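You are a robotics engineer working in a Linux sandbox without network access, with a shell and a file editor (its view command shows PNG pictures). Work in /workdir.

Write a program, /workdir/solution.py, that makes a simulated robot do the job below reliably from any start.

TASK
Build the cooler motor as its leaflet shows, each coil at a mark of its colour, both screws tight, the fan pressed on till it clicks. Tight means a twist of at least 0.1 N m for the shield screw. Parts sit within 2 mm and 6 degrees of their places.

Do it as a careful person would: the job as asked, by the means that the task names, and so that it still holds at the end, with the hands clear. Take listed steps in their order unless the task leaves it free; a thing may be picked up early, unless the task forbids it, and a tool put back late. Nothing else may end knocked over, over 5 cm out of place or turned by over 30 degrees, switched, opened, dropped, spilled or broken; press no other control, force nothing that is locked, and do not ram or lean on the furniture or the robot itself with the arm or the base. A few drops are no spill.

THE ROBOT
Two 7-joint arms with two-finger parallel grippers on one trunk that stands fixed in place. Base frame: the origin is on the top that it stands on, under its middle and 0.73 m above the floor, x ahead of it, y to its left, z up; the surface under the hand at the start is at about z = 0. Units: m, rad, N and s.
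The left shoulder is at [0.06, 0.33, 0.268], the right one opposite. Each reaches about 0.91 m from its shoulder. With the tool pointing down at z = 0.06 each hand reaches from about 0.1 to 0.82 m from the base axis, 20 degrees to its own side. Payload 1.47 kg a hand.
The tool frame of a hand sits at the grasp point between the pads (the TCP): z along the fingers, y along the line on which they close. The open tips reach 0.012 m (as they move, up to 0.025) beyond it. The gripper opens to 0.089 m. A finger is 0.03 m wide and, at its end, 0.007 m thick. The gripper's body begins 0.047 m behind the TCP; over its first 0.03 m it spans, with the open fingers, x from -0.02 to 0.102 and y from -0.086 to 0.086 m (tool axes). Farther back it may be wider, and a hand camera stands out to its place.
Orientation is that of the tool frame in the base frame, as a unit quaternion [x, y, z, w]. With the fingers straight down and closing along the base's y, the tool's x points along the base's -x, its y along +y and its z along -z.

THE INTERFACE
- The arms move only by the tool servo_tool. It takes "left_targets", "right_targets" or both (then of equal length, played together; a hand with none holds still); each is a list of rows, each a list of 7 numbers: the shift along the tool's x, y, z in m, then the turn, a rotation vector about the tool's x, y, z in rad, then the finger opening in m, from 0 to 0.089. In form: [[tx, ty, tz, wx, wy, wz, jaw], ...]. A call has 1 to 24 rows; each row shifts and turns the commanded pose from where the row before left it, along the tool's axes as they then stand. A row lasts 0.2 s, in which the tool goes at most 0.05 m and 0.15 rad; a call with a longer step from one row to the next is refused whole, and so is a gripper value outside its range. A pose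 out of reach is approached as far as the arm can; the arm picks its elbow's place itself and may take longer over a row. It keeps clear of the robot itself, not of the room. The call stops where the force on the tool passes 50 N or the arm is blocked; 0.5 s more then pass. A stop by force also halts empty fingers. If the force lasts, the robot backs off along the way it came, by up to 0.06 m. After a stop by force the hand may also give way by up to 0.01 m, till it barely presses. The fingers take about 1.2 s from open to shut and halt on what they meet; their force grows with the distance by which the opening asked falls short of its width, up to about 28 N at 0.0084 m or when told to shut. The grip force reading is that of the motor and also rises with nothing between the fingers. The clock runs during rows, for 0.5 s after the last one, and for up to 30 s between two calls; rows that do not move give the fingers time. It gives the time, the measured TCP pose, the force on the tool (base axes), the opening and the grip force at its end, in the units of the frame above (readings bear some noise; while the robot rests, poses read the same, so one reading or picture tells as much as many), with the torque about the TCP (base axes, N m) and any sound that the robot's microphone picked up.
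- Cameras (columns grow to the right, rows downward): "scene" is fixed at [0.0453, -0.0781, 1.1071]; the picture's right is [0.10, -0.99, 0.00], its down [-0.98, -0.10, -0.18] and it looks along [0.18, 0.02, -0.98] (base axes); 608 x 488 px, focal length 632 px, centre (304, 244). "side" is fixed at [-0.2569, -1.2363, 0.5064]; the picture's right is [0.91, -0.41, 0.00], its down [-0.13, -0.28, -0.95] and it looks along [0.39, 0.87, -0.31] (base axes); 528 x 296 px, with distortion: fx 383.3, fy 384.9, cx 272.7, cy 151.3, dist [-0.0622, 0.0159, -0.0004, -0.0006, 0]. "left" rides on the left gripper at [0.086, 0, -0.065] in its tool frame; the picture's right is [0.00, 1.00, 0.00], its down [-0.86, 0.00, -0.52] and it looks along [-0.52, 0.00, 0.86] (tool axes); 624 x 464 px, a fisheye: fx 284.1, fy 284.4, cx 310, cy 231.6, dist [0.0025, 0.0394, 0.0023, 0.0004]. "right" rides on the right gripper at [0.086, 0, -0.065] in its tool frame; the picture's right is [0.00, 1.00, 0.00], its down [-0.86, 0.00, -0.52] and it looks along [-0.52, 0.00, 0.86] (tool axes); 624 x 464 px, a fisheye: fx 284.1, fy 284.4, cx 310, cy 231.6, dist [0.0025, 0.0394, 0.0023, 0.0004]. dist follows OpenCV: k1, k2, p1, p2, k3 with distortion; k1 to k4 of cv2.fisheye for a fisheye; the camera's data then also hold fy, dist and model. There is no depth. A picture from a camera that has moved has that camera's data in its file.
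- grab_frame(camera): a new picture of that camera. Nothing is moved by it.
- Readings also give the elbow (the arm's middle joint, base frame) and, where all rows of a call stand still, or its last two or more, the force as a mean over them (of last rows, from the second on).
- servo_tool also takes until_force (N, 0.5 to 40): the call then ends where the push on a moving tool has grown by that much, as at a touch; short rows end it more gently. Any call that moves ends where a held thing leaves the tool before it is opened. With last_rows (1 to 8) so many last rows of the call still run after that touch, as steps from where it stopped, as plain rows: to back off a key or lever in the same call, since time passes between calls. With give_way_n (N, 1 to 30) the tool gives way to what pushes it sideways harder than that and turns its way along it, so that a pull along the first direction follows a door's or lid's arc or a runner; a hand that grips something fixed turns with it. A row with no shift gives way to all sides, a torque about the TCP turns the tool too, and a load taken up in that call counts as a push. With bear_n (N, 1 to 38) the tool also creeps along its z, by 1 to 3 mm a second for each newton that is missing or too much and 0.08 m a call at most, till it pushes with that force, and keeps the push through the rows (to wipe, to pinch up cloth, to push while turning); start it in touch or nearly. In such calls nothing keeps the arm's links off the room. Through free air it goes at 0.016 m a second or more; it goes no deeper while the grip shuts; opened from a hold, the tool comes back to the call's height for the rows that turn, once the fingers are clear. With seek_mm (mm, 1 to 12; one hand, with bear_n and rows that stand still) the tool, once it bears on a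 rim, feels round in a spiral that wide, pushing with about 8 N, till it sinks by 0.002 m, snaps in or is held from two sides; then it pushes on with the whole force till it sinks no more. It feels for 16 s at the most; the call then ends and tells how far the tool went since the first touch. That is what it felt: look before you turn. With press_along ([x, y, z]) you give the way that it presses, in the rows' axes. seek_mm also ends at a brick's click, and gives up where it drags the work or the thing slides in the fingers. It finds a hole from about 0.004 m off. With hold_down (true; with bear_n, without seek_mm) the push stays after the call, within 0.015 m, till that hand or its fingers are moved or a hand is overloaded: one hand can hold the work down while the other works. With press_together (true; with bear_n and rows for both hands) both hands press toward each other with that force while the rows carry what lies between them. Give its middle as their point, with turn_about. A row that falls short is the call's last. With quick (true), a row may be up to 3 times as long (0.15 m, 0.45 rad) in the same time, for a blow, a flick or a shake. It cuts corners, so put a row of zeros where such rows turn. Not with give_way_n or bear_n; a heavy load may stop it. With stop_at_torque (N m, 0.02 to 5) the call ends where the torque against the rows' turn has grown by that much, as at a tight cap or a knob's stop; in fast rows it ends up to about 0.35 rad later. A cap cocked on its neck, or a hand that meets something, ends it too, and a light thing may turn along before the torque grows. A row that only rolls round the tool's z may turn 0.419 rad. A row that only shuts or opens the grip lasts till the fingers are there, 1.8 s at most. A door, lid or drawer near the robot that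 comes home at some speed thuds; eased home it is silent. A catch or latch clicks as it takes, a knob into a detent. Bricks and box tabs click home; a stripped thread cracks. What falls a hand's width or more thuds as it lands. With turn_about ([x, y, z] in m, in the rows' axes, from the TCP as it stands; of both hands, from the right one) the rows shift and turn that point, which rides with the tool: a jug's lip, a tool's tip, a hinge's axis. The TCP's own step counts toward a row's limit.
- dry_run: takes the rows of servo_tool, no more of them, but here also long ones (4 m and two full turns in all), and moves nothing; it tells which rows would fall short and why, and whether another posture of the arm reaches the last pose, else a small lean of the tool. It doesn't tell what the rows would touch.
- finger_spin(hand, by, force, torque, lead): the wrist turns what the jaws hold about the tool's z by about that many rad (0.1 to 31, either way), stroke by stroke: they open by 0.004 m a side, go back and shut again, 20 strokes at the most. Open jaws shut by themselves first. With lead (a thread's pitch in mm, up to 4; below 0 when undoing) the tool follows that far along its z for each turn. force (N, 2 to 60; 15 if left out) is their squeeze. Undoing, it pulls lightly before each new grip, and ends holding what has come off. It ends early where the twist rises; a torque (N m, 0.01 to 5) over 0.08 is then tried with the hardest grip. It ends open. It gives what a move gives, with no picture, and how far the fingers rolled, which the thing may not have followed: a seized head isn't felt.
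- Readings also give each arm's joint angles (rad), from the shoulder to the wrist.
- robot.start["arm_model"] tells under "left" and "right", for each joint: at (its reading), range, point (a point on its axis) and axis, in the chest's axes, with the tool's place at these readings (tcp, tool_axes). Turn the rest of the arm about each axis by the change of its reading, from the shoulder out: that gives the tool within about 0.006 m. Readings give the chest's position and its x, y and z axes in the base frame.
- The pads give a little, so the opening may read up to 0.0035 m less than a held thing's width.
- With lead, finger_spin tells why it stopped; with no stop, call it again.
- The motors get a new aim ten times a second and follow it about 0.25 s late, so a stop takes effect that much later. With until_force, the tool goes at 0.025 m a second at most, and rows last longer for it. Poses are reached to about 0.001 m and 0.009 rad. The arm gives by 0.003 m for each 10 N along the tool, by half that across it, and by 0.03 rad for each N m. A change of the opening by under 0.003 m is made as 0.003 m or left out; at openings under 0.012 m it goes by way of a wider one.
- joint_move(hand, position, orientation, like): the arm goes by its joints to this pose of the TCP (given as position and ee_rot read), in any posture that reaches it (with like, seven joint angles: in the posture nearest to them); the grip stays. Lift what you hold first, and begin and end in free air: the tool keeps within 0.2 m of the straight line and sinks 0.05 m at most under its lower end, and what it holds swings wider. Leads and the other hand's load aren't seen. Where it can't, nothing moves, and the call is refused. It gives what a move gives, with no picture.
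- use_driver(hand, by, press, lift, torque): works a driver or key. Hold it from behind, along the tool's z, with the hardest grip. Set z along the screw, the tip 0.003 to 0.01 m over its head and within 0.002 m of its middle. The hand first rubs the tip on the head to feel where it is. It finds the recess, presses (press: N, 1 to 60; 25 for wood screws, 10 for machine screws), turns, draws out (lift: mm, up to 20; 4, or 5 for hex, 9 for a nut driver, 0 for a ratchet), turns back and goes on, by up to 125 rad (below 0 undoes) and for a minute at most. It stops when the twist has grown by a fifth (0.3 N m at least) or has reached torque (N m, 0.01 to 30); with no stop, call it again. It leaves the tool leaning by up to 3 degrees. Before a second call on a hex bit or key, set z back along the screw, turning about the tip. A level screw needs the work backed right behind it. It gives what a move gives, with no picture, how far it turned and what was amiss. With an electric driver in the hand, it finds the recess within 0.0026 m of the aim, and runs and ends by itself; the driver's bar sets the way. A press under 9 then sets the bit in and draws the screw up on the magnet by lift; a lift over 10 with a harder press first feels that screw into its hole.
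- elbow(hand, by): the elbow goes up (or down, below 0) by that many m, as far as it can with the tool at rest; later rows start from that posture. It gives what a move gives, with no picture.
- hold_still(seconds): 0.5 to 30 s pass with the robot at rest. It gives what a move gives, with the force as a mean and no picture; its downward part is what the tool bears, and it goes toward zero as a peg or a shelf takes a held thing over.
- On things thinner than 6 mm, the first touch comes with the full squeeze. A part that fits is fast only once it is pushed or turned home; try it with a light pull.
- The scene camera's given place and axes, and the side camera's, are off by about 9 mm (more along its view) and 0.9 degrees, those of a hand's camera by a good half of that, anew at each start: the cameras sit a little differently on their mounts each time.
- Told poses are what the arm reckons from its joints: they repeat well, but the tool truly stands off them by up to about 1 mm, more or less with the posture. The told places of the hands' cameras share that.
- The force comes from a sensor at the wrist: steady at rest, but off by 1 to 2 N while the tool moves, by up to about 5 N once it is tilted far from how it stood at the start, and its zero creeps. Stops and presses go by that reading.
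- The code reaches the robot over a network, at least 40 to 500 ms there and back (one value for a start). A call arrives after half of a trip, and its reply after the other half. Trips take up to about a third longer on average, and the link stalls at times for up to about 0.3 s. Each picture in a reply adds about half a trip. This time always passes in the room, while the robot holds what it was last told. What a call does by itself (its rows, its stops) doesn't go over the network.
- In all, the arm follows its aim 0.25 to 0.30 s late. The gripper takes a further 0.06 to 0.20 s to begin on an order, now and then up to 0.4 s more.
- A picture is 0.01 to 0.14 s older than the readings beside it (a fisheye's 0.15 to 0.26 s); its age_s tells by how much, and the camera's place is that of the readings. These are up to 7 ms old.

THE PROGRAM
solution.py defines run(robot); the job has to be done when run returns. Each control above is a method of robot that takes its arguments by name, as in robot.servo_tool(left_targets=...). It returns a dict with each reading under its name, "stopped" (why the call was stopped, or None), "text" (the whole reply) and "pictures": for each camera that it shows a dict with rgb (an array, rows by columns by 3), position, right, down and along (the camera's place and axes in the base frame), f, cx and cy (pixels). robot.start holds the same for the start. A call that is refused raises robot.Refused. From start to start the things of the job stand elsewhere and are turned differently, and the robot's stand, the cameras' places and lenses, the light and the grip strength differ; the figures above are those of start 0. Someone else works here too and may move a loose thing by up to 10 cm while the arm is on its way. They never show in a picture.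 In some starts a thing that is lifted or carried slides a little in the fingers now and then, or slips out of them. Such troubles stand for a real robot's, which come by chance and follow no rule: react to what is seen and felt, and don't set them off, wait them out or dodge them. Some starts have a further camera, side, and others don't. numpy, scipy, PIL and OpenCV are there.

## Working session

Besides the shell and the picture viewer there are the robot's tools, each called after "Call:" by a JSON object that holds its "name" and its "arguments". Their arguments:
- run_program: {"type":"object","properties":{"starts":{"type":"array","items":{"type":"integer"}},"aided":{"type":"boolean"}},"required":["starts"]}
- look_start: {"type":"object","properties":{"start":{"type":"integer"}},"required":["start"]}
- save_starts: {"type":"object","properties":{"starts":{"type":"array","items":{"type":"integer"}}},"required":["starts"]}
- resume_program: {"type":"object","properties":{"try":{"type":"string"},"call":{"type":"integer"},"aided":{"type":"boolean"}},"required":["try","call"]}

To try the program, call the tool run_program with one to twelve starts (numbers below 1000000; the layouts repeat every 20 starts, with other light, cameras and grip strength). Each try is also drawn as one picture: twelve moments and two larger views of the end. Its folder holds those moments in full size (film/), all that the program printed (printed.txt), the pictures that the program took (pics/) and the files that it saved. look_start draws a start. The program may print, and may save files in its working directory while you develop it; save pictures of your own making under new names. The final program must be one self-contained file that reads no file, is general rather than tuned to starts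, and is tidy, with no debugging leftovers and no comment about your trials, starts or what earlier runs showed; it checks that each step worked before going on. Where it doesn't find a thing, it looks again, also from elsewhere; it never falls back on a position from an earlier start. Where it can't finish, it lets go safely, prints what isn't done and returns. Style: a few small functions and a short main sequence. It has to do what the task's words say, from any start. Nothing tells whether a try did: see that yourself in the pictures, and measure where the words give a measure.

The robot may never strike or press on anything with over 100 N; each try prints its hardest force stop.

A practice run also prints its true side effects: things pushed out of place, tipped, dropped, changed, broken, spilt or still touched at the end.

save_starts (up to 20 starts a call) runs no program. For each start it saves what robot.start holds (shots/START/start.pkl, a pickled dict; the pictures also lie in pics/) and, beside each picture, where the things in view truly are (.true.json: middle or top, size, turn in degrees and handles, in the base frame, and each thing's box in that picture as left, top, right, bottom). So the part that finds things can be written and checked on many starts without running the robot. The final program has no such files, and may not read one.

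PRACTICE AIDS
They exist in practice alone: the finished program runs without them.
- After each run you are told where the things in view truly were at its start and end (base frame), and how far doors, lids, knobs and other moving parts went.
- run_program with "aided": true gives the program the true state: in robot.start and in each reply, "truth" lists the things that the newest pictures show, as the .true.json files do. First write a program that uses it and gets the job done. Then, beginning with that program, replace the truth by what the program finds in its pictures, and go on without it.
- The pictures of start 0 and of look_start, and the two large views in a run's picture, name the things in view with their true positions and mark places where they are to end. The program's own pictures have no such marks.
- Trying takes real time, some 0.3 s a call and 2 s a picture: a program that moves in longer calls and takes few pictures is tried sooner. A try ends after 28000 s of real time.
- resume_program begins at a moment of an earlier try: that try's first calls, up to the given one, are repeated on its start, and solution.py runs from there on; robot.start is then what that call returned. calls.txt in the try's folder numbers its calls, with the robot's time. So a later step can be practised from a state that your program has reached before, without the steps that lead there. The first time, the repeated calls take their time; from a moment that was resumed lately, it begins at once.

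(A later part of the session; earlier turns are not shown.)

```bash
cd /workdir; cat src/f_moves.py
```

```text
# ---------------------------------------------------------------- getting about

SAFE_HEIGHT = 0.12


def raised(tool, outline, height=SAFE_HEIGHT):
    """The pose, lifted till the outline is that high."""
    return shift(z=max(height - (outline @ tool[2, :3]).min() - tool[2, 3], 0)) @ tool


def forearm_is_free(bench, arm, postures):
    pivots = arm.chain(np.array(postures))[1]
    line = np.linspace(pivots[:, 3], pivots[:, 4], 10).reshape(-1, 3)
    return all(clearance(thing.kind.solids, thing.at, line, 0.06) > 0.055 for thing in bench.of(LEAFLET) + bench.stands[:1])


def leeway(bench, arm, tools, gap):
    """For each pose: how far it keeps outside of what the robot forbids round the columns of its arms."""
    def distance(points, base):
        places = tools[:, :2, :3] @ np.transpose(points) + tools[:, :2, 3:]
        return np.linalg.norm(places - base[:2, None], axis=1).min(1)
    pads = [(-0.004, side * (gap / 2 + 0.003), 0.003) for side in (1, -1)]
    body = [(0, 0, 0), (0.07, 0, -0.08), (0, 0, -0.25)]
    return np.minimum(distance(pads, arm.base + (0.016, 0, 0)) - 0.08, distance(body, bench.other(arm).base) - 0.215)


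def best_tool(bench, arm, tools, gap, load=(), but=None, extra=0.0, margin=0.0003):
    """(cost, index) of the handiest of these poses that the arm reaches from above, its fingers `gap` apart,
    carrying the points `load`, and with that margin between the hand and all things."""
    tools, hand = np.array(tools), gripper_skin(round(gap / MM))
    outline, spare = np.array([*hand, *load]), leeway(bench, arm, tools, gap)
    lowest = (hand @ tools[:, 2, :3].T).min(0) + tools[:, 2, 3]
    usable = np.flatnonzero((tools[:, 2, 2] < -0.5) & (np.abs(tools[:, 2, 1]) < 0.24) & (lowest > -0.0015) & (spare > 0))
    best = np.inf, None
    if not len(usable):
        return best
    angles, costs = arm.postures([*tools[usable], *(raised(tool, outline) for tool in tools[usable])])
    low, high = np.split(angles, 2)
    costs = costs.reshape(2, -1).sum(0) + (extra + 10 * np.abs(tools[:, 2, 1]) + 300 * np.maximum(0.008 - spare, 0))[usable]
    costs[np.abs(low - high).max(1) > 1.5] = np.inf
    for row in np.argsort(costs):
        if costs[row] >= best[0]:
            break
        room = bench.room(tools[usable[row]], hand, but)
        if room > margin and forearm_is_free(bench, arm, [low[row], high[row]]):
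            best = min(best, (costs[row] + 0.004 / (room + 0.001), usable[row]))
    return best


def way_is_free(bench, arm, stops):
    """Whether the hand keeps clear of all things as the joints go evenly through these postures."""
    outline = arm.outline()[::3]
    margin = min(0.012, *(bench.room(tool, outline, arm.held) - 0.002 for tool in arm.chain(np.array(stops))[0][[0, -1]]))
    postures = np.concatenate([np.linspace(a, b, 14)[1:-1] for a, b in zip(stops, stops[1:])])
    return forearm_is_free(bench, arm, postures) and all(
        carried(tool, outline)[:, 2].min() > 0.05 and bench.room(tool, outline, arm.held) > margin
        for tool in arm.chain(postures)[0])


def lift(arm, height=SAFE_HEIGHT):
    way = raised(arm.aim, arm.outline(), height)[2, 3] - arm.aim[2, 3]
    if way > 0.003:
        arm.rise(way)


def swing(bench, arm, tool):
    """Lifts the hand and takes it to a pose in free air, if need be by a higher way nearer to its base."""
    for start, (share, height) in product((SAFE_HEIGHT, 0.25), ((None, 0), (1, 0.17), (0.85, 0.22), (0.7, 0.3), (1.2, 0.3))):
        lift(arm, start)
        tools = [tool]
        if share:
            middle = arm.chain((arm.angles + arm.postures(tools)[0]) / 2)[0][0]
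            middle[:2, 3] = arm.base[:2] + share * (middle[:2, 3] - arm.base[:2])
            tools.insert(0, raised(middle, arm.outline(), height))
        angles, costs = arm.postures(tools)
        if np.isfinite(costs).all() and way_is_free(bench, arm, [arm.angles, *angles]) and all(map(arm.jump, tools, angles)):
            return
    raise Trouble(f"the {arm.side} arm finds no way")


def park(bench, arm):
    """Takes the hand high up and out to its own side."""
    if not arm.parked:
        y = min(1.7 * arm.base[1], bench.area[1][1] + 0.05)
        swing(bench, arm, tool_down((0.32 if abs(y) < 0.5 else 0.24, y, 0.42), np.sign(y) * 30))
        arm.parked = True


def travel(bench, arm, tool):
    park(bench, bench.other(arm))
    swing(bench, arm, tool)


def look_over(bench, arm, tool, place):
    """Takes the hand above a pose, its camera as nearly over the place as may be; gives the view."""
    outline = arm.outline()
    high = raised(tool, outline, max(SAFE_HEIGHT, place[2] + 0.05))
    aside = (place - (high @ arm.mount)[:3, 3]) * (1, 1, 0)
    tools = [shift(*aside * share) @ high for share in (0, 0.3, 0.6, 1)]
    angles, costs = arm.postures(tools)
    fit = np.isfinite(costs) & (np.abs(angles - angles[0]).max(1) < 1) & (leeway(bench, arm, np.array(tools), arm.gap) > 0.004)
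    free = [tool for tool, good in zip(tools, fit) if good and bench.room(tool, outline, arm.held) > 0.015]
    travel(bench, arm, [high, *free][-1])
    return bench.look(arm)


def come_down(arm, tool):
    """Goes level to above the pose and warily down to it."""
    arm.slide(shift(z=max(arm.aim[2, 3] - tool[2, 3], 0)) @ tool)
    arm.slide(tool, force=5)


def viewpoints(arm, place, distance, pitches):
    """Tool poses from which the camera looks at the place."""
    ahead = carried(arm.mount, (0, 0, distance))
    tools = [tool_down((0, 0, 0), angle, pitch) for pitch in pitches for angle in turns(30)]
    return [shift(*(place - carried(tool, ahead))) @ tool for tool in tools]


def look_at(bench, places, distance):
    """Views of these places, each by the arm that gets there best."""
    hand, rounds, views = gripper_skin(round(OPEN / MM)), [], []
    for place in places:
        options = []
        for arm in bench.arms:
            if not arm.held:
                tools = [raised(tool, hand) for tool in viewpoints(arm, place, distance, (22, 5, 40))]
                cost, index = best_tool(bench, arm, tools, OPEN, extra=np.repeat((0, 1, 1), 12), margin=0.025)
                options.append((cost + 0.3 * arm.parked + length(place - arm.base), arm, tools[index or 0]))
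        rounds.append(min(options, key=lambda option: option[0]))
    for cost, arm, tool in sorted(rounds, key=lambda option: (option[1].parked, option[1].side)):
        if np.isfinite(cost):
            arm.grip(OPEN)
            try:
                travel(bench, arm, tool)
            except Trouble:
                continue
            views.append(bench.look(arm))
    return views


def grid(area, spacing):
    """Places that cover the area, row after row."""
    xs, ys = (low + (high - low) * (np.arange(count) + 0.5) / count
              for low, high in area for count in [round((high - low) / spacing)])
    return [np.array([x, y, 0.0]) for row, y in enumerate(ys) for x in xs[::-1 if row % 2 else 1]]


def calibrate(bench, arm):
    """Finds how the hand's camera truly sits, from the housing's marks seen from several sides."""
    housing, hand = bench.part(HOUSING), arm.outline()
    marks = [(turn("z", angle) @ shift(MARK_RADIUS, 0, 0.0212))[:3, 3] for angle in turns(45)]
    tools = [tool @ shift(y=aside) for distance in (0.2, 0.27) for aside in (0, 0.04, -0.04)
             for tool in viewpoints(arm, housing.place, distance, (0, 20, 35))]
    angles, costs = arm.postures(tools)
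    usable = [index for index in np.flatnonzero((costs < costs.min() + 1.5) & (leeway(bench, arm, np.array(tools), OPEN) > 0))
              if carried(tools[index], hand)[:, 2].min() > 0.11 and bench.room(tools[index], hand[::4]) > 0.025]
    traits = np.array([[*carried(inverse(tools[index]), housing.place) / 0.1, *tools[index][:2, 1]] for index in usable])
    chosen = [0]
    for _ in range(5):
        chosen.append(np.linalg.norm(traits[:, None] - traits[chosen], axis=2).min(1).argmax())
    views, seen = [], []
    for index in sorted((usable[number] for number in chosen), key=lambda index: angles[index, 6]):
        travel(bench, arm, tools[index])
        view = bench.look(arm)
        at = best_poses(HOUSING, [housing.at @ turn("z", angle) for angle in range(-12, 13, 4)], [view], 0.03)[0]
        for _ in range(2):
            at = refine(HOUSING, at, [view], (8, 8, 10, 1, 1, 4))[0]
        views.append(view)
        seen.append(view.project(carried(at, marks)))

    def errors(guess):
        arm.offset[:] = guess[:6]
        at = nudged(housing.at, np.r_[guess[6:8], 0, 0, 0, guess[8]])
        return np.r_[np.ravel([view.project(carried(at, marks)) for view in views]) - np.ravel(seen), 30 * guess[:6]]

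    fit = least_squares(errors, np.zeros(9), loss="soft_l1", f_scale=0.5, x_scale=0.01)
    misfit = np.median(np.abs(errors(fit.x)))
    note("calibrated", arm.side, fit.x.round(4), round(misfit, 2), np.abs(errors(fit.x)[:-6]).reshape(len(views), -1).mean(1).round(2))
    housing.at = nudged(housing.at, np.r_[fit.x[6:8], 0, 0, 0, fit.x[8]])
    if misfit > 1:
        raise Trouble(f"the {arm.side} camera's pictures disagree")
    return views


def persist(action, bench, *arguments, tries=3):
    """Repeats an action that runs into trouble, each time from a safe height."""
    for left in reversed(range(tries)):
        try:
            for arm in bench.arms:
                lift(arm)
            return action(bench, *arguments)
        except Trouble as trouble:
            print(f"{trouble}; trying again" if left else trouble)
            if not left:
                raise


def read_marks(bench, views):
    """Notes which of the housing's marks are red and which yellow."""
    for angle in turns(45):
        mark = (bench.motor @ turn("z", angle) @ shift(MARK_RADIUS, 0, MARK_HEIGHT))[None, None, :3, 3]
        kind = max(bench.marks, key=lambda kind: sum(picked(view.votes(kind.key), view.pixels(mark)) for view in views))
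        bench.marks[kind].append(angle)


def survey(bench):
    """Finds the housing, measures the cameras on it and looks over the bench around it."""
    views = [bench.look(arm, bench.robot.start) for arm in bench.arms]
    bench.place_leaflet(views)
    bench.search([HOUSING], views, bench.area)
    if not bench.of(HOUSING):
        views = look_at(bench, grid(((0.2, 0.5), bench.area[1]), 0.3), 0.35)
        bench.place_leaflet(views)
        bench.search([HOUSING], views, bench.area)
    if not bench.of(HOUSING):
        raise Trouble("the housing is not to be seen")
    housing = bench.of(HOUSING)[0]
    housing.fitted = True
    bench.area = (-0.02, housing.place[0] + 0.3), (housing.place[1] - 0.56, housing.place[1] + 0.56)
    close = [view for arm in bench.arms for view in persist(calibrate, bench, arm)]
    read_marks(bench, close)
    bench.place_leaflet(views + close)
    views = close + look_at(bench, grid(bench.area, 0.23), 0.28)
    bench.place_leaflet(views)
    bench.search(KINDS, views, bench.area)


def find(bench, kind):
    """The loose things of a kind. Looks for what has gone from its place, in ever wider rounds."""
    for gone in [thing for thing in bench.things if not thing.score]:
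        bench.things.remove(gone)
        known, middle = len(bench.things), gone.place * (1, 1, 0)
        for reach, spacing in ((0.1, 0.1), (0.22, 0.15)):
            if len(bench.things) == known:
                views = look_at(bench, grid(square(middle, reach), spacing), 0.24)
                bench.search([gone.kind], views, square(middle, reach + 0.08), on_top=True)
        for thing in bench.things[known:]:
            thing.tried = gone.tried
    for spacing, distance in ((0.23, 0.3), (0.16, 0.22)):
        if all(thing.fitted for thing in bench.of(kind)):
            bench.search(KINDS, look_at(bench, grid(bench.area, spacing), distance), bench.area, on_top=spacing < 0.2)
    loose = [thing for thing in bench.of(kind) if not thing.fitted]
    if not loose:
        raise Trouble(f"no {kind.name} is to be seen")
    return loose
```

```bash
cd /workdir; cat src/g_handling.py
```

```text
# ---------------------------------------------------------------- taking things and laying them down

@dataclass(eq=False)
class Hold:
    tool: np.ndarray  # in the thing's frame
    width: float
    cost: float
    opening: float  # on the way to the thing


def holds(height, width, depth, headings=(0,), leans=(0,), offsets=(0,), cost=0.0, frame=UPRIGHT, spare=SPARE):
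    """Ways to pinch a thing at a height on its axis; that point lies `depth` behind the fingertips and
    one of the `offsets` beside the pads' middle (mm, degrees)."""
    return [Hold(frame @ shift(z=height * MM) @ turn("z", angle) @ turn("x", 180) @ turn("y", lean)
                 @ shift(offset * MM, 0, depth * MM - finger_reach(width * MM)), width * MM,
                 cost + min(abs(lean), 45) / 18 + abs(offset) / 14, min(width * MM + spare, OPEN))
            for angle, lean, offset in product(headings, leans, offsets)]


def corner_holds(height, width, headings=(0,)):
    """Holds by the lower corner of leaning fingers, or by the edge of upright ones."""
    return [hold for side in (1, -1)
            for hold in holds(height, width, 2.5, headings, side * np.array((0, 12, 24, 35, 46)), [side * 11], 0.5)]


def far_holds(height, width):
    """Holds that get at a ring close to the arm's own column, which wide open fingers come nearer to."""
    return holds(height, width, 1, (0, 7), [-35], [-8.5], 1.5, spare=OPEN)


ANY_LEAN, ANY_OFFSET = (-90, -65, -45, -33, -20, 0, 20, 33, 45, 65, 90), (0, -11, 11)
COIL_HOLDS = holds(16.5, 16.8, 3.4, (90, 270), frame=shift(x=-0.0011))
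HOLDS = {  # these serve to fit the thing
    WASHER: holds(0, 26, 3.5) + corner_holds(0, 26) + holds(0, 26, 1.2, cost=2),
    BEARING: holds(2, 26, 3.5) + corner_holds(2.5, 26),
    RED_COIL: COIL_HOLDS, YELLOW_COIL: COIL_HOLDS,
    ROTOR: holds(13, 10, 6, leans=range(-45, 46, 15)) + holds(36, 8, 3, leans=both(45), cost=2),
    SPACER: holds(0, 16, 3.5) + corner_holds(1.5, 16),
    SHIELD: holds(10, 38, 3, turns(20, 180)) + corner_holds(11.5, 38, turns(60, 180)),
    SCREW: holds(10, 11, 3.3, leans=[-31], offsets=[11.3]),
    SLINGER: holds(0, 26, 2) + corner_holds(2, 26),
    FAN: holds(6, 24, 5, (0, 30)) + corner_holds(6, 24),
    DRIVER: holds(-14, 27.5, 10, leans=[90])}
COIL_SHIFTS = holds(3, 26, 6, (90, 270), ANY_LEAN) + holds(3, 26, 6, (0, 180), ANY_LEAN, cost=1)
SHIFTING_HOLDS = {  # these serve only to move it to a better spot
    RED_COIL: COIL_SHIFTS, YELLOW_COIL: COIL_SHIFTS,
    BEARING: far_holds(1.5, 26), SPACER: far_holds(1, 16), SLINGER: far_holds(2.3, 26),
    SCREW: (holds(10, 11, 4, leans=both(81), offsets=ANY_OFFSET)
            + holds(10, 11, 3, leans=(-111, -51, 51, 111), offsets=both(11), cost=0.5)
            + holds(-4, 6, 2.5, leans=(-135, -81, 81, 135), offsets=both(9), cost=1.5)
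            + holds(0, 24, 2, (0, 180), offsets=ANY_OFFSET, cost=3, frame=turn("x", 90))),
    DRIVER: holds(-14, 27.5, 10, leans=[-90]) + holds(-14, 27.5, 4, leans=(-115, -65, 65, 115), cost=2)}


def handiest(bench, arm, thing, poses, hold):
    """(cost, pose): the one of these poses of the thing, or of their twins, at which the arm best has that hold."""
    poses = [at @ twin for at in poses for twin in thing.kind.twins]
    tools = [at @ hold.tool for at in poses]
    again = [sum(np.abs(tool - tried).max() < 0.3 for tried in thing.tried) for tool in tools]
    load = carried(inverse(hold.tool), thing.kind.corners)
    cost, index = best_tool(bench, arm, tools, hold.opening, load, thing, extra=0.7 * np.array(again))
    return cost, poses[index or 0]


def best_move(bench, thing, start, goals, choice):
    """(arm, hold, the twin of `start` to which the hold refers) for taking the thing to one of its goals,
    which are listed by arm; None if none of the holds in `choice` will do."""
    least, move = np.inf, None
    for hold, arm in product(sorted(choice, key=lambda hold: hold.cost), goals):
        if hold.cost + 0.3 < least:
            cost, twin = handiest(bench, arm, thing, [start], hold)
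            cost += hold.cost + 0.2 * arm.parked
            if cost < least:
                cost += handiest(bench, arm, thing, goals[arm], hold)[0]
            if cost < least:
                least, move = cost, (arm, hold, twin)
    note("move", thing.kind.name, round(least, 1), move and (move[0].side, round(move[1].cost, 1)))
    return move


def where_to(bench, arm, poses):
    """The handiest of these poses for the held thing; None if the arm has it at none of them."""
    cost, at = handiest(bench, arm, arm.held, poses, Hold(inverse(arm.grasp), arm.gap, 0, arm.gap + SPARE + 0.001))
    return at if np.isfinite(cost) else None


def track_held(arm, view, freedom=None, kind=None):
    """Corrects the held thing's pose in the tool: it may have slid, and a long one may have swung between the pads."""
    freedom = freedom or ((0.3, 0.5, 1.5, 1, 3, 1) if arm.held.kind in (ROTOR, SCREW, DRIVER) else (0.05, 0.4, 1, 0.3, 0.05, 1))
    bare = View(view.picture, view.tool, arm.gap, arm.offset)
    at = refine(kind or arm.held.kind, view.tool @ arm.grasp, [bare], freedom, axes=view.tool[:3, :3])[0]
    note("held", arm.held.kind.name, (step_between(arm.grasp, inverse(view.tool) @ at) * (1e3, 1e3, 1e3, 57, 57, 57)).round(1))
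    arm.held.at, arm.grasp = at, inverse(view.tool) @ at


def close_on(arm, thing, hold):
    arm.grip(0)
    note("gap", round(arm.gap * 1e3, 1), hold.width * 1e3)
    if not hold.width - 0.0045 < arm.gap < hold.width + 0.002:
        arm.grip(max(arm.gap, hold.width) + SPARE)
        raise Trouble(f"the fingers did not close on the {thing.kind.name} as they should")
    arm.held, arm.grasp = thing, inverse(hold.tool)
    arm.grasp[[0, 2], 3] = carried(inverse(arm.tool), thing.place)[[0, 2]]


def pick(bench, thing, arm, hold, twin):
    thing.at = twin
    thing.tried += (twin @ hold.tool,)
    arm.grip(hold.opening)
    views = [look_over(bench, arm, thing.at @ hold.tool, thing.place)]
    bench.confirm(thing, views)
    come_down(arm, raised(thing.at @ hold.tool, arm.outline(), thing.top + 0.02))
    bench.confirm(thing, views + [bench.look(arm)])
    tool = thing.at @ hold.tool
    if bench.room(tool, arm.outline(), thing) < 0:
        raise Trouble(f"there is no room for the fingers at the {thing.kind.name}")
    arm.slide(raised(tool, arm.outline(), thing.top + 0.008), force=4)
    if arm.feel(tool) > 0.0025:
        raise Trouble(f"the fingers met something at the {thing.kind.name}")
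    close_on(arm, thing, hold)
    lift(arm)


def lay_down(bench, arm, at):
    """Sets the held thing on the bench in that pose."""
    thing = arm.held
    travel(bench, arm, raised(at @ inverse(arm.grasp), arm.outline()))
    track_held(arm, bench.look(arm))
    tool = at @ inverse(arm.grasp)
    arm.slide(raised(tool, arm.outline(), 0.06))
    arm.feel(shift(z=0.012) @ tool, pace=0.004)
    arm.feel(shift(z=-0.006) @ tool)
    if thing.kind.foot(thing.at) > 0.008:
        bench.stands.append(Thing(thing.kind, at, 1))
        raise Trouble(f"something is in the way of the {thing.kind.name}")
    arm.release()
    thing.at, thing.tried = at, ()
    lift(arm)


def free_poses(bench, thing, stances):
    """Spot by spot, the poses in which the thing would rest with room all round; first where both arms reach."""
    points = skin(thing.kind.solids, 0.015)
    for spot in sorted(grid(((0.15, 0.51), (-0.36, 0.36)), 0.06), key=lambda spot: length(spot - (0.33, 0, 0))):
        choices = [thing.kind.poses(spot, 0, stance) for stance in stances]
        poses = [at for choice in choices for at in choice[::len(choice) // 13 + 1] if bench.room(at, points, thing) > 0.028]
        if poses:
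            yield poses


def set_aside(bench, arm):
    for poses in free_poses(bench, arm.held, range(len(arm.held.kind.stances))):
        at = where_to(bench, arm, poses)
        if at is not None:
            return lay_down(bench, arm, at)
    raise Trouble(f"there is no spot for the {arm.held.kind.name}")


def shift_over(bench, thing, goals):
    """Moves a thing to a free spot, if possible so that one more move takes it to a goal."""
    kind = thing.kind
    for stances, foresee in (([0], True), (range(len(kind.stances)), False)):
        for poses in islice(free_poses(bench, thing, stances), 0, 12, 3):
            poses = [at for at in poses if not foresee or best_move(bench, thing, at, goals, HOLDS[kind])]
            move = poses and best_move(bench, thing, thing.at, dict.fromkeys(bench.arms, poses),
                                       HOLDS[kind] + SHIFTING_HOLDS.get(kind, []))
            if move:
                pick(bench, thing, *move)
                at = where_to(bench, move[0], poses)
                return set_aside(bench, move[0]) if at is None else lay_down(bench, move[0], at)
    bench.lose(thing)
    raise Trouble(f"neither hand gets at the {kind.name}")


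def fetch(bench, kind, goals):
    """Takes a thing of that kind so that it can be brought to one of the goals; gives the arm that has it."""
    things = sorted(find(bench, kind), key=lambda thing: 0.1 * len(thing.tried) - bench.merit(thing))
    for _ in range(3):
        for thing in things:
            move = best_move(bench, thing, thing.at, goals, HOLDS[kind])
            if move:
                pick(bench, thing, *move)
                return move[0]
        shift_over(bench, things[0], goals)
    raise Trouble(f"the {kind.name} cannot be taken the right way")


def holder(bench):
    return next((arm for arm in bench.arms if arm.held), None)
```

```bash
cd /workdir; cat src/h_fitting.py src/i_driving.py src/z_main.py; cat xdev.py; cat mk.sh build.sh
```

```text
# ---------------------------------------------------------------- fitting the parts

GIVE = 0.001  # of the pads and the arm at a light touch


@dataclass
class Step:
    """A part's place in the motor (mm): the height of its middle, the height at which fingertips `gap` apart rest on
    it, how far above its seat it is let go, and how hard it is pressed home (N)."""
    kind: Kind
    height: float
    felt: float
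    gap: float = 0
    drop: float = 0.5
    force: float = 4

    def seats(self, bench):
        """The part's free seats, in the motor's frame."""
        radius, angles = ((COIL_RADIUS, bench.marks[self.kind]) if self.kind in bench.marks else
                          (LUG_RADIUS, (90, 270)) if self.kind is SCREW else (0, [0]))
        seats = [turn("z", angle) @ shift(radius, 0, self.height * MM) for angle in angles]
        fitted = [thing.place for thing in bench.of(self.kind) if thing.fitted]
        return [seat for seat in seats if all(length((bench.motor @ seat)[:3, 3] - place) > 0.01 for place in fitted)]


def motor_top(bench):
    return max(thing.top for thing in bench.things if thing.fitted)


def lower_in(arm, tool, force):
    """Lowers the held part till the tool is there, feeling round for the way where it catches; True if it got there."""
    for _ in range(3):
        arm.feel(shift(z=tool[2, 3] - 0.003 - arm.aim[2, 3]) @ arm.aim, force)
        note("left", round((arm.tool - tool)[2, 3] * 1e3, 1), ((arm.tool - tool)[:2, 3] * 1e3).round(1))
        if arm.tool[2, 3] < tool[2, 3] + 0.0015:
            break
        reply = arm.bear(DOWN, 6, seek_mm=3)
        note("seek", reply["stopped"], ((arm.tool - tool)[:3, 3] * 1e3).round(1))
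    return arm.tool[2, 3] < tool[2, 3] + 0.0045


def insert(bench, arm, step, seat):
    """Brings the held part over its seat, lowers it in and lets go."""
    def tool():
        return shift(z=step.drop * MM) @ bench.motor @ seat @ inverse(arm.grasp)

    views = [look_over(bench, arm, tool(), bench.lead.place)]
    for gap in (0.012, 0.004):
        bench.track_motor(views)
        track_held(arm, views[-1])
        come_down(arm, raised(tool(), arm.outline(), motor_top(bench) + gap))
        views += [bench.look(arm)] if len(views) < 2 else []
    arm.held.tried += (tool(),)
    if not lower_in(arm, tool(), 3):
        lift(arm)
        name = arm.held.kind.name
        set_aside(bench, arm)
        raise Trouble(f"the {name} would not go in")
    arm.release()


def press_home(bench, arm, step, place):
    """Presses on a part with the fingertips; gives how far it stands above its seat."""
    tool = tool_down((*place[:2], step.felt * MM + finger_reach(step.gap * MM) - GIVE), heading(arm.aim[:3, 0]))
    clear = max(motor_top(bench), step.felt * MM) + 0.015
    lift(arm, clear)
    arm.slide(raised(tool, arm.outline(), clear))
    arm.grip(step.gap * MM)
    arm.feel(shift(z=0.012) @ tool, pace=0.004)
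    for force in (3, max(step.force, 8)):
        arm.feel(shift(z=-0.004 - 0.0004 * force) @ tool, force, pace=0.0015)
        proud = arm.tool[2, 3] - tool[2, 3]
        note("proud", round(proud * 1e3, 1))
        if proud < 0.001 and force >= step.force - 1:
            break
    lift(arm, clear + 0.01)
    return proud


def fit(bench, step):
    """Fits one part and checks by touch that it sits."""
    def goals():
        return [shift(z=step.drop * MM) @ bench.motor @ seat for seat in step.seats(bench)]

    arm = holder(bench) or fetch(bench, step.kind, dict.fromkeys(bench.arms, goals()))
    thing, goal = arm.held, where_to(bench, arm, goals())
    if goal is None:
        set_aside(bench, arm)
        raise Trouble(f"the {step.kind.name} has to be taken another way")
    seat = inverse(bench.motor) @ shift(z=-step.drop * MM) @ goal
    insert(bench, arm, step, seat)
    thing.at = bench.motor @ seat
    proud = press_home(bench, arm, step, thing.place)
    if not -0.0025 < proud < 0.0015:
        thing.at = shift(z=proud) @ thing.at
        raise Trouble(f"the {step.kind.name} stands {proud / MM:.1f} mm off its seat")
    if step.kind is SHIELD:
        arm.grip(0.05)
        at = bench.track(thing, [bench.look(arm)], (1.5, 1.5, 0.1, 0.01, 0.01, 3))
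        if at is None or length(step_between(thing.at, at)[3:]) > 0.03:
            raise Trouble("the shield's lugs are not over the screw holes")
        thing.at = at
    thing.fitted = True


# ---------------------------------------------------------------- the screwdriver

SIDE_HOLD, END_HOLD = HOLDS[DRIVER][0], holds(-60, 32, 13, leans=(180,))[0]
TIP, TIGHT_HEAD = np.array([0, 0, 0.102]), 0.054


def meeting(arm):
    """The driver's pose for passing it between this arm, which has it from the side, and the other."""
    side = np.sign(arm.base[1])
    return tool_down((0.33, side * 0.11, 0.22), side * 90, -45) @ inverse(SIDE_HOLD.tool)


def from_behind(arm):
    """Whether the arm holds the driver along its fingers."""
    return arm.grasp[2, 2] > 0.7


def hand_over(bench, giver):
    """Passes the driver to the other hand, which takes it from the side if the giver has it from behind, and back."""
    taker, thing, back = bench.other(giver), giver.held, from_behind(giver)
    at = meeting(taker if back else giver)
    behind = max((at @ twin @ END_HOLD.tool for twin in DRIVER.twins), key=lambda tool: tool[0, 0])
    given, taken = (behind, at @ SIDE_HOLD.tool)[::1 if back else -1]
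    hold = SIDE_HOLD if back else END_HOLD
    travel(bench, giver, given)
    track_held(giver, bench.look(giver), (3, 3, 3, 3, 3, 0.01) if back else (2, 0.3, 2, 1, 4, 1))
    giver.slide(DRIVER.nearest_twin(at, thing.at) @ inverse(giver.grasp))
    taker.grip(hold.width + 0.025)
    swing(bench, taker, taken @ shift(z=-0.1))
    try:
        giver.rows([np.zeros(6)])
        taker.slide(taken, force=5)
        thing.at = taken @ inverse(hold.tool)
        close_on(taker, thing, hold)
    except Trouble:
        taker.slide(taken @ shift(z=-0.1))
        raise
    giver.held = None
    giver.grip(0.06)
    giver.slide(giver.aim @ shift(z=-0.1))
    return taker


def tip_over(bench, arm, place, tip):
    """(cost, pose) of the handiest upright tool pose that has the point `tip` of the tool at that place."""
    tools = [tool_down(place, angle) @ shift(*-tip) for angle in turns(20)]
    cost, index = best_tool(bench, arm, tools, END_HOLD.width, [tip], arm.held)
    return cost, tools[index or 0]


def take_driver(bench):
    """Gets the driver into a hand that reaches both screws, held from behind; gives that arm."""
    arm = holder(bench)
    if arm and from_behind(arm):
        return arm
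    tip = carried(inverse(END_HOLD.tool), TIP)
    costs = {arm: max(tip_over(bench, arm, screw.place, tip)[0] for screw in bench.of(SCREW)) for arm in bench.arms}
    goals = {giver: [meeting(giver)] for giver in bench.arms if costs[bench.other(giver)] < min(costs.values()) + 1.5}
    if not goals:
        raise Trouble("neither hand reaches the screws with the driver")
    if arm and (arm not in goals or where_to(bench, arm, goals[arm]) is None):
        set_aside(bench, arm)
    return hand_over(bench, holder(bench) or fetch(bench, DRIVER, goals))


def tip_of(arm, tool):
    return carried(tool @ arm.grasp, TIP)


def gauge(bench, arm, screw):
    """Measures the driver in the hand: its length by touching the bench near the screw, its tip by sight."""
    spots = sorted(grid(square(screw.place, 0.16), 0.04), key=lambda spot: length(spot - screw.place))
    for spot in (spot for spot in spots if bench.room(shift(*spot), level_shifts(0.01, 3), arm.held) > 0.025):
        cost, tool = tip_over(bench, arm, spot, tip_of(arm, np.eye(4)))
        if cost < 4:
            break
    travel(bench, arm, raised(tool, arm.outline()))
    come_down(arm, shift(z=0.025) @ tool)
    if arm.feel(shift(z=-0.02) @ tool) < 0.002:
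        raise Trouble("the driver's tip did not meet the bench")
    note("driver longer by", round(tip_of(arm, arm.tool)[2] * 1e3, 1))
    arm.grasp = shift(z=tip_of(arm, arm.tool)[2]) @ arm.grasp
    arm.rise(0.03)
    view = bench.look(arm)
    for kind, freedom in ((DRIVER, 3), (DRIVER, 3), (BIT, 0.3)):
        track_held(arm, view, (1.5, 1.5, 0.01, freedom, freedom, 0.01), kind)


def aim(bench, arm, screw):
    """Sets the driver's tip just over the screw's head; gives the height at which it touched the head."""
    gauge(bench, arm, screw)
    tool = tip_over(bench, arm, screw.place, tip_of(arm, np.eye(4)))[1]
    views = [look_over(bench, arm, tool, bench.lead.place)]
    bench.track_motor(views)
    come_down(arm, shift(z=0.035) @ tool)
    views.append(bench.look(arm))
    bench.track_motor(views)
    for height in (0.02, 0.016):
        arm.slide(shift(*screw.place + (0, 0, height) - tip_of(arm, views[-1].tool)) @ arm.aim, force=3)
        views.append(bench.look(arm))
    if arm.feel(shift(*screw.place - tip_of(arm, views[-1].tool)) @ arm.aim) < 0.001:
        raise Trouble("the driver missed the screw")
    touched = tip_of(arm, arm.tool)[2]
    note("touched", (tip_of(arm, arm.tool) * 1e3).round(1), (screw.place * 1e3).round(1))
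    arm.rise(0.007)
    return touched


def tighten(bench, screw):
    """Drives a screw till the twist has grown, and checks that its head is down."""
    arm = take_driver(bench)
    aim(bench, arm, screw)
    for _ in range(8):
        stop = arm.read(bench.robot.use_driver(hand=arm.side, by=100, press=10, lift=4, torque=0.2))["stopped"]
        arm.aim = arm.tool
        note("driven", stop)
        if stop:
            break
    if "twist has grown" not in (stop or ""):
        raise Trouble(f"the screw is not tight yet ({stop})")
    if aim(bench, arm, screw) > TIGHT_HEAD + 0.001:
        raise Trouble("the screw's head is not down")


def return_driver(bench, home):
    """Lays the driver back where it lay."""
    poses = [shift(*aside) @ nudged(home, np.array([0, 0, 0, 0, 0, angle]))
             for aside in level_shifts(0.012, 2) for angle in (-0.15, 0, 0.15)]
    arm = holder(bench)
    if arm and from_behind(arm):
        arm = hand_over(bench, arm)
    if arm and where_to(bench, arm, poses) is None:
        set_aside(bench, arm)
    arm = holder(bench) or fetch(bench, DRIVER, dict.fromkeys(bench.arms, poses))
    at = where_to(bench, arm, poses)
    if at is None:
        raise Trouble("the driver has to be taken another way")
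    lay_down(bench, arm, at)


# ---------------------------------------------------------------- the job

BEFORE_SCREWING = [Step(WASHER, 6, 10, drop=9.5), Step(BEARING, 11, 15, drop=1.2),
                   *[Step(kind, 30, 50, drop=7.5) for kind in (RED_COIL, YELLOW_COIL) for _ in range(4)],
                   Step(ROTOR, 49.2, 91.5), Step(SPACER, 48.5, 53, gap=13), Step(BEARING, 57, 61, gap=14),
                   Step(SHIELD, 55, 68, gap=18), Step(SCREW, 48, 60, drop=1.5), Step(SCREW, 48, 60, drop=1.5)]
AFTER_SCREWING = [Step(SLINGER, 71, 74, gap=14), Step(FAN, 86, 96, force=40)]


def screw_down(bench):
    home = persist(find, bench, DRIVER)[0].at
    for screw in bench.of(SCREW):
        persist(tighten, bench, screw, tries=8)
    persist(return_driver, bench, home, tries=6)


def clear_away(bench):
    """Lays down what is still held and takes both hands out of the way."""
    for arm in bench.arms:
        if arm.held:
            set_aside(bench, arm)
    for arm in bench.arms:
        park(bench, arm)


def run(robot):
    bench = Bench(robot)
    jobs = ([("finding the parts", survey, 1, ())] + [(step.kind.name, fit, 8, [step]) for step in BEFORE_SCREWING]
            + [("tightening the screws", screw_down, 1, ())] + [(step.kind.name, fit, 8, [step]) for step in AFTER_SCREWING])
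    with suppress(Trouble):
        while jobs:
            name, action, tries, arguments = jobs[0]
            note("=====", name)
            persist(action, bench, *arguments, tries=tries)
            jobs.pop(0)
    with suppress(Trouble):
        persist(clear_away, bench)
    print("Not done: " + ", ".join(job[0] for job in jobs) if jobs else "The motor is built.")


# ---- development harness
import pickle, time, os, copy, traceback, builtins
np.set_printoptions(precision=4,suppress=True,linewidth=200)
LOG=open('log.txt','w'); SN=[]; RB=None
def note(*w): builtins.print(f'{RB.n:4d}',*w,file=LOG,flush=True)
class Stop(Exception): pass
TROUBLES=[]; MAXT=14
def print(*w):
    note('!!',*w); builtins.print(RB.n,*w); TROUBLES.append(w)
    if len(TROUBLES)>=MAXT or 'to be seen' in w[0]: raise Stop
class Proxy:
    def __init__(s,robot): s.r=robot; s.start=robot.start; s.Refused=robot.Refused; s.n=0; s.truth=robot.start.get('truth'); s.t=0
    def __getattr__(s,name):
        f=getattr(s.r,name)
        def g(**k):
            s.n+=1
            try: r=f(**k)
            except s.Refused as e: s.n-=1; note('REFUSED',name,k.get('hand'),np.round(k.get('position',0),3),np.round(k.get('orientation',0),2),np.round(k.get('like',0),2),str(e)[:150]); raise
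            s.truth=r.get('truth',s.truth); s.t=r.get('t',s.t)
            x=[l[:150] for l in r['text'].split('\n') if l and not l.startswith(('t:','left_','right_','chest','truth','picture')) and 'joints allow' not in l]
            if x and name!='grab_frame':
                h='left' if 'left_targets' in k or k.get('hand')=='left' else 'right'
                note('   .',name,h[0],x,np.round(r[h+'_ft_force'],1))
            return r
        return g
def snap(view,kind,at,tag,n=160):
    p=Patch(view,at[:3,3],1.25*kind.radius+0.006,n); im=np.clip(255*(np.maximum(p.rgb,0)/255)**(1/1.4),0,255).astype(np.uint8)
    f=kind.regions[p.draw(kind.solids,at)[1]]; e=(f!=np.roll(f,1,0))|(f!=np.roll(f,1,1)); im[e]=(im[e]*0.55+np.array([0,255,0])*0.45)
    im[~p.free]=im[~p.free]*0.75+np.array([0,0,50]); im=np.ascontiguousarray(im[::-1,::-1]); cv2.putText(im,f'{RB.n} {tag}',(2,11),0,0.4,(255,255,0),1); SN.append(im)
KN={'washer':WASHER,'bearing':BEARING,'red pole':RED_COIL,'yellow pole':YELLOW_COIL,'rotor spacer':SPACER,'cage rotor':ROTOR,'motor shield':SHIELD,'shield screw':SCREW,'slinger':SLINGER,'fan':FAN,'screwdriver':DRIVER,'frame':HOUSING}
def tru(thing):
    c=[t for t in RB.truth or [] if next((k for n,k in KN.items() if n in t['name']),None) is thing.kind]
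    if c:
        t=min(c,key=lambda t:length(thing.place-t['centre'])); note('      true-est',((t['centre']-thing.place)*1e3).round(1),'yaw',t['yaw'],round(heading(thing.at[:3,0])),'tilt',t['tilt'])
VIEWS=[]
def keep(view,tag,things=()):
    pic=dict(view.picture); VIEWS.append((RB.n,tag,pic,view.tool,view.offset.copy(),np.packbits(view.free>0),[(t.kind.name,t.at.copy(),t.score,t.fitted) for t in things]))
def wrap():
    global track_held
    c,t,h,l=Bench.confirm,Bench.track,track_held,Bench.look
    def confirm(s,thing,views):
        try: c(s,thing,views)
        finally: snap(views[-1],thing.kind,thing.at,'conf'); tru(thing)
    def track(s,thing,views,fr):
        at=t(s,thing,views,fr); snap(views[-1],thing.kind,thing.at if at is None else at,'trk' if at is not None else 'LOST'); tru(thing); return at
    def held(arm,view,*a,**k):
        h(arm,view,*a,**k); snap(View(view.picture,view.tool,arm.gap,arm.offset),arm.held.kind,arm.held.at,'held'); tru(arm.held)
    def look(s,arm,reply=None):
        v=l(s,arm,reply)
        if KEEP: keep(v,arm.side,s.things)
        return v
    Bench.confirm,Bench.track,track_held,Bench.look=confirm,track,held,look
def save_state(B,jobs_done):
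    st=dict(n=RB.n,done=jobs_done,things=[(t.kind.name,t.at,t.score,t.fitted,t.tried) for t in B.things],area=B.area,marks={k.name:v for k,v in B.marks.items()},
      arms=[{k:v for k,v in a.__dict__.items() if k not in('robot','held')} for a in B.arms],held=[a.held and B.things.index(a.held) for a in B.arms])
    STATES.append(copy.deepcopy(st))
def load_state(B,st):
    K={k.name:k for k in KINDS+(LEAFLET,)}; B.things=[Thing(K[n],*r) for n,*r in st['things']]; B.area=st['area']; B.marks={K[n]:v for n,v in st['marks'].items()}
    for a,d,h in zip(B.arms,st['arms'],st['held']): a.__dict__.update(d); a.held=None if h is None else B.things[h]
    RB.n=st['n']
STATES=[]; RESUME=None; STOP=99; KEEP=True
real_run=run
def run(robot):
    global RB,persist,Bench
    RB=Proxy(robot); wrap(); p=persist; t0=time.time(); count=[0]; st=None
    if RESUME:
        d,k=RESUME; st=next(s for s in pickle.load(open(f'/workdir/runs/{d}/states.pkl','rb')) if s['done']==k)
        RB.start=pickle.load(open(f"/workdir/shots/{int(d.split('start')[1])%40}/start.pkl",'rb'))
    def top(action,bench,*a,**k):
        if action in (survey,fit,screw_down):
            i=count[0]; count[0]+=1
            if st and i<st['done']: return
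            if st and i==st['done']: load_state(bench,st)
            save_state(bench,i); note('===== job',i,'t',RB.t,'real',round(time.time()-t0),'cpu',round(time.process_time()))
            if i>=STOP: raise Stop
        r=p(action,bench,*a,**k)
        if action is survey:
            for t in bench.things: note(t.kind.name,t.place,round(heading(t.at[:3,0])),round(t.at[2,2],2),round(t.score,2))
            note(bench.marks.values())
        return r
    persist=top
    try: real_run(RB)
    except Stop: pass
    except Exception: builtins.print(traceback.format_exc()[-1500:])
    finally:
        pickle.dump(STATES,open('states.pkl','wb'))
        for v in VIEWS: v[2]['rgb']=cv2.imencode('.jpg',v[2]['rgb'],[1,97,cv2.IMWRITE_JPEG_SAMPLING_FACTOR,cv2.IMWRITE_JPEG_SAMPLING_FACTOR_444])[1]
        pickle.dump(VIEWS,open('views.pkl','wb'))
        for k in range(0,len(SN),63):
            part=SN[k:k+63]; part+=[np.zeros_like(SN[0])]*(-len(part)%9)
            cv2.imwrite(f'snap{k//63}.jpg',np.vstack([np.hstack(part[i:i+9]) for i in range(0,len(part),9)])[...,::-1])
        builtins.print('calls',RB.n,'t',RB.t,'real',round(time.time()-t0))
#!/bin/sh
# mk.sh ["python settings"]  -> development solution.py
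cd /workdir; ./build.sh; cat lib.py xdev.py > solution.py; echo "$1" >> solution.py; python -m pyflakes solution.py 2>/dev/null | grep -v redefinition; python -c "import ast;ast.parse(open('solution.py').read())"
#!/bin/sh
cd /workdir; cat src/[a-z]_*.py > lib.py
```

```bash
cd /workdir; cat src/e_bench.py; cat t22.py t21.py
```

```text
# ---------------------------------------------------------------- what is known of the bench

KINDS = (HOUSING, SHIELD, BLOCK, DRIVER, FAN, RED_COIL, YELLOW_COIL, ROTOR, RAIL, BEARING, WASHER, SPACER,
         SLINGER, SCREW)
SURE = 0.25  # the likeness from which a thing counts as seen
DEBUG = False


def best_views(views, place, radius, count):
    """The views that show most of what lies round a place, from nearest by."""
    def poorness(view):
        shown = view.shows(place + level_shifts(0.6 * radius, 3)).mean()
        return (length(view.eye - place) ** 2 + 4 * radius ** 2) / (view.eye[2] * shown ** 2 + 1e-9)
    return [view for view in sorted(views, key=poorness)[:count] if poorness(view) < 100]


def square(place, reach):
    return [(middle - reach, middle + reach) for middle in place[:2]]


class Bench:
    """The arms and the things seen so far. A thing with a score of 0 has gone from its place."""

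    def __init__(self, robot):
        self.robot, self.arms = robot, [Arm(robot, side) for side in ("left", "right")]
        self.stands = [Thing(POST, np.eye(4), 1)] + [Thing(COLUMN, shift(*arm.base), 1) for arm in self.arms]
        self.things, self.mistakes, self.area = [], [], ((-0.02, 0.72), (-0.6, 0.3))
        self.marks = {RED_COIL: [], YELLOW_COIL: []}

    def other(self, arm):
        return self.arms[1 - self.arms.index(arm)]

    def look(self, arm, reply=None):
        reply = reply or self.robot.grab_frame(camera=arm.side)
        load = [solid.placed(arm.held.at) for solid in arm.held.kind.solids] if arm.held else []
        return arm.view(reply["pictures"][arm.side], load + arm.links(False) + self.other(arm).links(True))

    def of(self, kind):
        return [thing for thing in self.things if thing.kind is kind]

    def near(self, place, reach, but=None):
        return [thing for thing in self.stands + self.things
                if thing is not but and thing.score and length(thing.place[:2] - place[:2]) < thing.kind.radius + reach]

    def room(self, tool, points, but=None):
        """How far these points of the tool keep off all things."""
        points = carried(tool, points)
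        return min([0.03] + [clearance(thing.kind.solids, thing.at, points) for thing in self.near(tool[:3, 3], 0.25, but)])

    def floors(self, kind, place):
        """The heights on which a thing of that kind could rest about there."""
        supports = [thing for thing in self.near(place, 0.01) if thing.fitted or thing.kind in (RAIL, BLOCK)]
        if kind.radius > 0.03 or not supports:
            return {0.0, PEG_HEIGHT} if kind in (WASHER, BEARING) and not self.of(RAIL) else {0.0}
        rays = unit(level_shifts(0.005, 3) - (0, 0, 1))
        depths = [cast(thing.kind.solids, thing.at, place * (1, 1, 0) + (0, 0, 1), rays)[0] for thing in supports]
        return set(np.maximum(1 - np.min(depths, axis=0), 0).round(3).tolist())

    def locate(self, kind, views, place, reach, but=None):
        """The likeliest thing of that kind near a place, if any. Colours tell where it is, edges how it lies."""
        views = best_views(views, place, kind.radius, 3)
        hiding, guesses, found = self.near(place, 0.08, but), [], []
        for floor, stance in product(self.floors(kind, place) if views else (), range(len(kind.stances))):
            poses = best_poses(kind, kind.poses(place, floor, stance), views[:2], reach, hiding)
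            unlike = [at for at in poses if length(step_between(poses[0], at)[3:]) > 0.7]
            guesses += [(likeness(kind, at, views[:2], hiding), at) for at in [poses[0], *unlike[:1]]]
        guesses.sort(key=lambda guess: -guess[0])
        for score, at in guesses[:4]:
            if score > max(0.3 * SURE, guesses[0][0] - 0.25):
                tilt = 0.01 if abs(at[2, 2]) > 0.99 else 2
                for _ in range(3 if kind in (DRIVER, RAIL) else 1):
                    at, explained = refine(kind, at, views[:2], (4, 4, 0.1, tilt, tilt, 10), hiding)
                thing = Thing(kind, at, likeness(kind, at, views, hiding))
                found.append((max(explained, 1) * (thing.score + 0.2), thing))
                if DEBUG: print("      ", kind.name, at[:3, 3].round(3), round(heading(at[:3, 0])), at[2].round(1)[:3], round(score, 2), round(thing.score, 2), round(explained))
        return max(found, key=lambda pair: pair[0], default=(0, None))[1]

    def taken(self, kind, place):
        """Whether a known thing is at that place."""
        return any(clearance(thing.kind.solids, thing.at, place[None]) < 0
                   or (thing.kind.key == kind.key and length(thing.place - place) < 0.8 * kind.radius)
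                   for thing in self.near(place, 0.05))

    def merit(self, thing):
        """A find's score, which counts less in an unusual stance, and for a screw right beside other things:
        their edges and shadows look like one."""
        unusual = abs(thing.at[2, 2] - thing.kind.stances[0][0][2, 2]) > 0.5
        crowded = thing.kind is SCREW and self.room(thing.at, SCREW.corners) < 0.003
        return thing.score / (1 + unusual + crowded)

    def search(self, kinds, views, area, on_top=False):
        """Adds what the views show of the things that are not yet known; with `on_top`, also on other things."""
        for kind in kinds:
            missing = kind.count - len(self.of(kind))
            if not missing:
                continue
            hiding = [thing for thing in self.near(np.zeros(3), np.inf)
                      if not (thing.kind is RAIL and kind in (WASHER, BEARING))
                      and not (on_top and thing.kind in (RAIL, BLOCK, HOUSING, SHIELD))]
            places, found = hints(kind, views, area, hiding), []
            for place in places[:missing + 9]:
                if sum(self.merit(thing) > 2 * SURE for thing in found) < missing:
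                    thing = self.locate(kind, views, place, 0.075 if kind is DRIVER else 0.5 * kind.radius)
                    if thing and all(apart(thing.at, other.at) > 0.003 for other in found):
                        thing.score *= 0.6 ** sum(old.kind is kind and apart(old.at, thing.at) < 0.01 for old in self.mistakes)
                        found.append(thing)
            note(kind.name, len(places), [(*t.place[:2].round(3).tolist(), round(t.score, 2)) for t in found])
            for thing in sorted(found, key=self.merit, reverse=True):
                inside = all(low < value < high for value, (low, high) in zip(thing.place, area))
                if inside and thing.score > SURE and len(self.of(kind)) < kind.count and not self.taken(kind, thing.place):
                    self.things.append(thing)

    def place_leaflet(self, views):
        self.search([LEAFLET], views, ((0.3, 0.85), self.area[1]))
        for leaflet in self.of(LEAFLET):
            leaflet.at = leaflet_pose(leaflet.at, views)

    def track(self, thing, views, freedom):
        """The thing's pose in these views, or None where the newest does not show it about there."""
        kind, hiding = thing.kind, self.near(thing.place, 0.12, thing)
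        at = refine(kind, thing.at, views, freedom, hiding)[0]
        voted = best_poses(kind, [at], views[-1:], 0.015, hiding)[0]
        scores = [likeness(kind, guess, views[-1:], hiding) for guess in (at, voted)]
        note("track", kind.name, np.round(scores, 2), (step_between(thing.at, at) * (1e3, 1e3, 1e3, 57, 57, 57)).round(1),
             round(apart(at, voted) * 1e3, 1))
        return at if scores[0] > 0.4 * SURE and (apart(at, voted) < 0.004 or scores[0] > 0.85 * scores[1]) else None

    def confirm(self, thing, views):
        """Measures a loose thing afresh from near by."""
        found = self.locate(thing.kind, views, thing.place, 0.012, thing)
        hiding = self.near(thing.place, 0.08, thing)
        if not found or found.score < 0.8 * SURE or likeness(thing.kind, found.at, views[-1:], hiding) < 0.4 * SURE:
            self.lose(thing)
            raise Trouble(f"the {thing.kind.name} is not where it was")
        at = thing.kind.nearest_twin(found.at, thing.at)
        step, thing.at, thing.score = step_between(thing.at, at), at, found.score
        note("confirm", thing.kind.name, round(found.score, 2), (step * (1e3, 1e3, 1e3, 57, 57, 57)).round(1))
        if length(step[3:]) > 0.4:
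            raise Trouble(f"the {thing.kind.name} lies otherwise than it seemed")

    def lose(self, thing):
        thing.score, thing.fitted = 0.0, False
        self.mistakes.append(Thing(thing.kind, thing.at))

    def part(self, kind):
        return next((thing for thing in self.of(kind) if thing.fitted), None)

    @property
    def lead(self):
        """The part by which the motor is best seen."""
        return self.part(SHIELD) or self.part(HOUSING)

    @property
    def motor(self):
        """The motor's pose on the bench's top."""
        return shift(z=-self.lead.place[2]) @ self.lead.at

    def track_motor(self, views):
        """Follows the motor, which stands loose."""
        lead = self.lead
        at = self.track(lead, views, (2, 2, 1 if len(views) > 1 else 0.1, 0.01, 0.01, 3))
        moved = at is None
        if moved:
            at = self.whereabouts(lead, views[-1:])
        change = shift(z=lead.place[2] - at[2, 3]) @ at @ inverse(lead.at)
        for thing in self.things:
            if thing.fitted:
                thing.at = change @ thing.at
        if moved:
            raise Trouble("the motor is not where it was")

    def whereabouts(self, lead, views):
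        """The pose of the motor's leading part after the motor has been moved."""
        hiding = [thing for thing in self.near(lead.place, 0.25) if not thing.fitted]
        poses = [lead.at @ turn("z", angle) for angle in range(-90, 90, 6)]
        at = best_poses(lead.kind, poses, views, 0.11, hiding)[0]
        at = refine(lead.kind, at, views, (4, 4, 0.1, 0.01, 0.01, 8), hiding)[0]
        return at if likeness(lead.kind, at, views, hiding) > 0.5 * SURE else lead.at


def note(*words):
    print("   ", *words)
from t21 import *
def fpick(B,th,arm,hold,twin):
    th.at=twin; arm.held=th; arm.grasp=inverse(hold.tool); arm.gap=hold.width-.0005
    tool=twin@hold.tool; out.append(f'<{arm.side[0]} c{hold.cost:.0f} tilt{np.degrees(np.arccos(min(1,-tool[2,2]))):.0f} room{B.room(tool,gripper_skin(round(hold.opening*1e3)),th)*1e3:.0f}')
def flay(B,arm,at):
    arm.held.at=at; arm.held=None; out.append(f'{at[:2,3].round(2).tolist()} z{at[2,2]:.1f}>')
lib.pick=fpick; lib.lay_down=flay
for n in range(int(sys.argv[1]),int(sys.argv[2])):
    B,H=truth_bench(n); res=[]; t0=time.time()
    for st in BEFORE_SCREWING+AFTER_SCREWING:
        th=next((t for t in B.of(st.kind) if not t.fitted),None)
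        if not th: continue
        seats=st.seats(B); goals=[shift(z=st.drop*MM)@B.motor@s for s in seats]; out=[]; p0=[t.place[:2].round(2).tolist() for t in B.of(st.kind) if not t.fitted][0]
        try:
            arm=fetch(B,st.kind,dict.fromkeys(B.arms,goals)); th=arm.held; at=where_to(B,arm,goals); arm.held=None
            th.at=shift(z=-st.drop*MM)@at
        except Trouble as e:
            out.append(str(e)); th.at=B.motor@seats[0]; th.score=1
        th.fitted=True
        if len(out)>1 or '<' not in out[0]: res.append(f'{st.kind.name} {p0} '+' '.join(out))
    print(n,round(time.time()-t0),' | '.join(res),flush=True)
from dev import *
import lib,sys
lib.note=lambda *a: None
import os
FLIP=int(os.environ.get('FLIP',180))
def truth_bench(n):
    B=Bench(Fake(n)); T=all_truth(n); w=next(t for t in T if 'washer' in t['name']); H=np.array([w['centre'][0]+.115,w['centre'][1]+.182,0])
    B.things=[Thing(HOUSING,shift(*H)@shift(z=.021),1,True),Thing(LEAFLET,shift(*H)@shift(.274,0,.132),1),Thing(BLOCK,shift(*H)@shift(.09,-.24,.0075),1),Thing(RAIL,shift(*H)@shift(-.115,-.245,.004),1)]
    for t in T:
        k=kind_of(t)
        if k in (HOUSING,LEAFLET): continue
        at=true_pose(t)
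        if k is SCREW: at=k.resting(shift(*t['centre'])@turn('z',t['yaw']+FLIP)@k.stances[0][0])
        if k is ROTOR and t['tilt']>10: at=k.resting(shift(*t['centre'])@turn('z',t['yaw'])@turn('y',t['tilt']))
        B.things.append(Thing(k,at,1))
    B.marks={RED_COIL:[0,90,180,270],YELLOW_COIL:[45,135,225,315]}
    for a in B.arms: B.look(a,B.robot.start)
    return B,H
if __name__=='__main__':
  for n in range(int(sys.argv[1]),int(sys.argv[2])):
    B,H=truth_bench(n); out=[]; t0=time.time()
    for st in BEFORE_SCREWING+AFTER_SCREWING:
        th=next((t for t in B.of(st.kind) if not t.fitted),None)
        if not th: out.append(st.kind.name[:3]+':-'); continue
        seats=st.seats(B); goals=[shift(z=st.drop*MM)@B.motor@s for s in seats]; log=[]; lib.note=lambda *a: log.append(a)
        mv=best_move(B,th,th.at,dict.fromkeys(B.arms,goals),HOLDS[st.kind])
        if mv:
            c,at=handiest(B,mv[0],th,goals,mv[1]); th.at=shift(z=-st.drop*MM)@at
            out.append(f"{st.kind.name[:3]}:{mv[0].side[0]}{log[0][2]}"+(f"/{mv[1].cost:.0f}" if mv[1].cost else ''))
        else:
            out.append(f"{st.kind.name[:3]}:NONE{th.place[:2].round(2).tolist()}"); th.at=B.motor@seats[0]
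        th.fitted=True
    print(n,H[:2].round(2),round(time.time()-t0),' '.join(out),flush=True)
```

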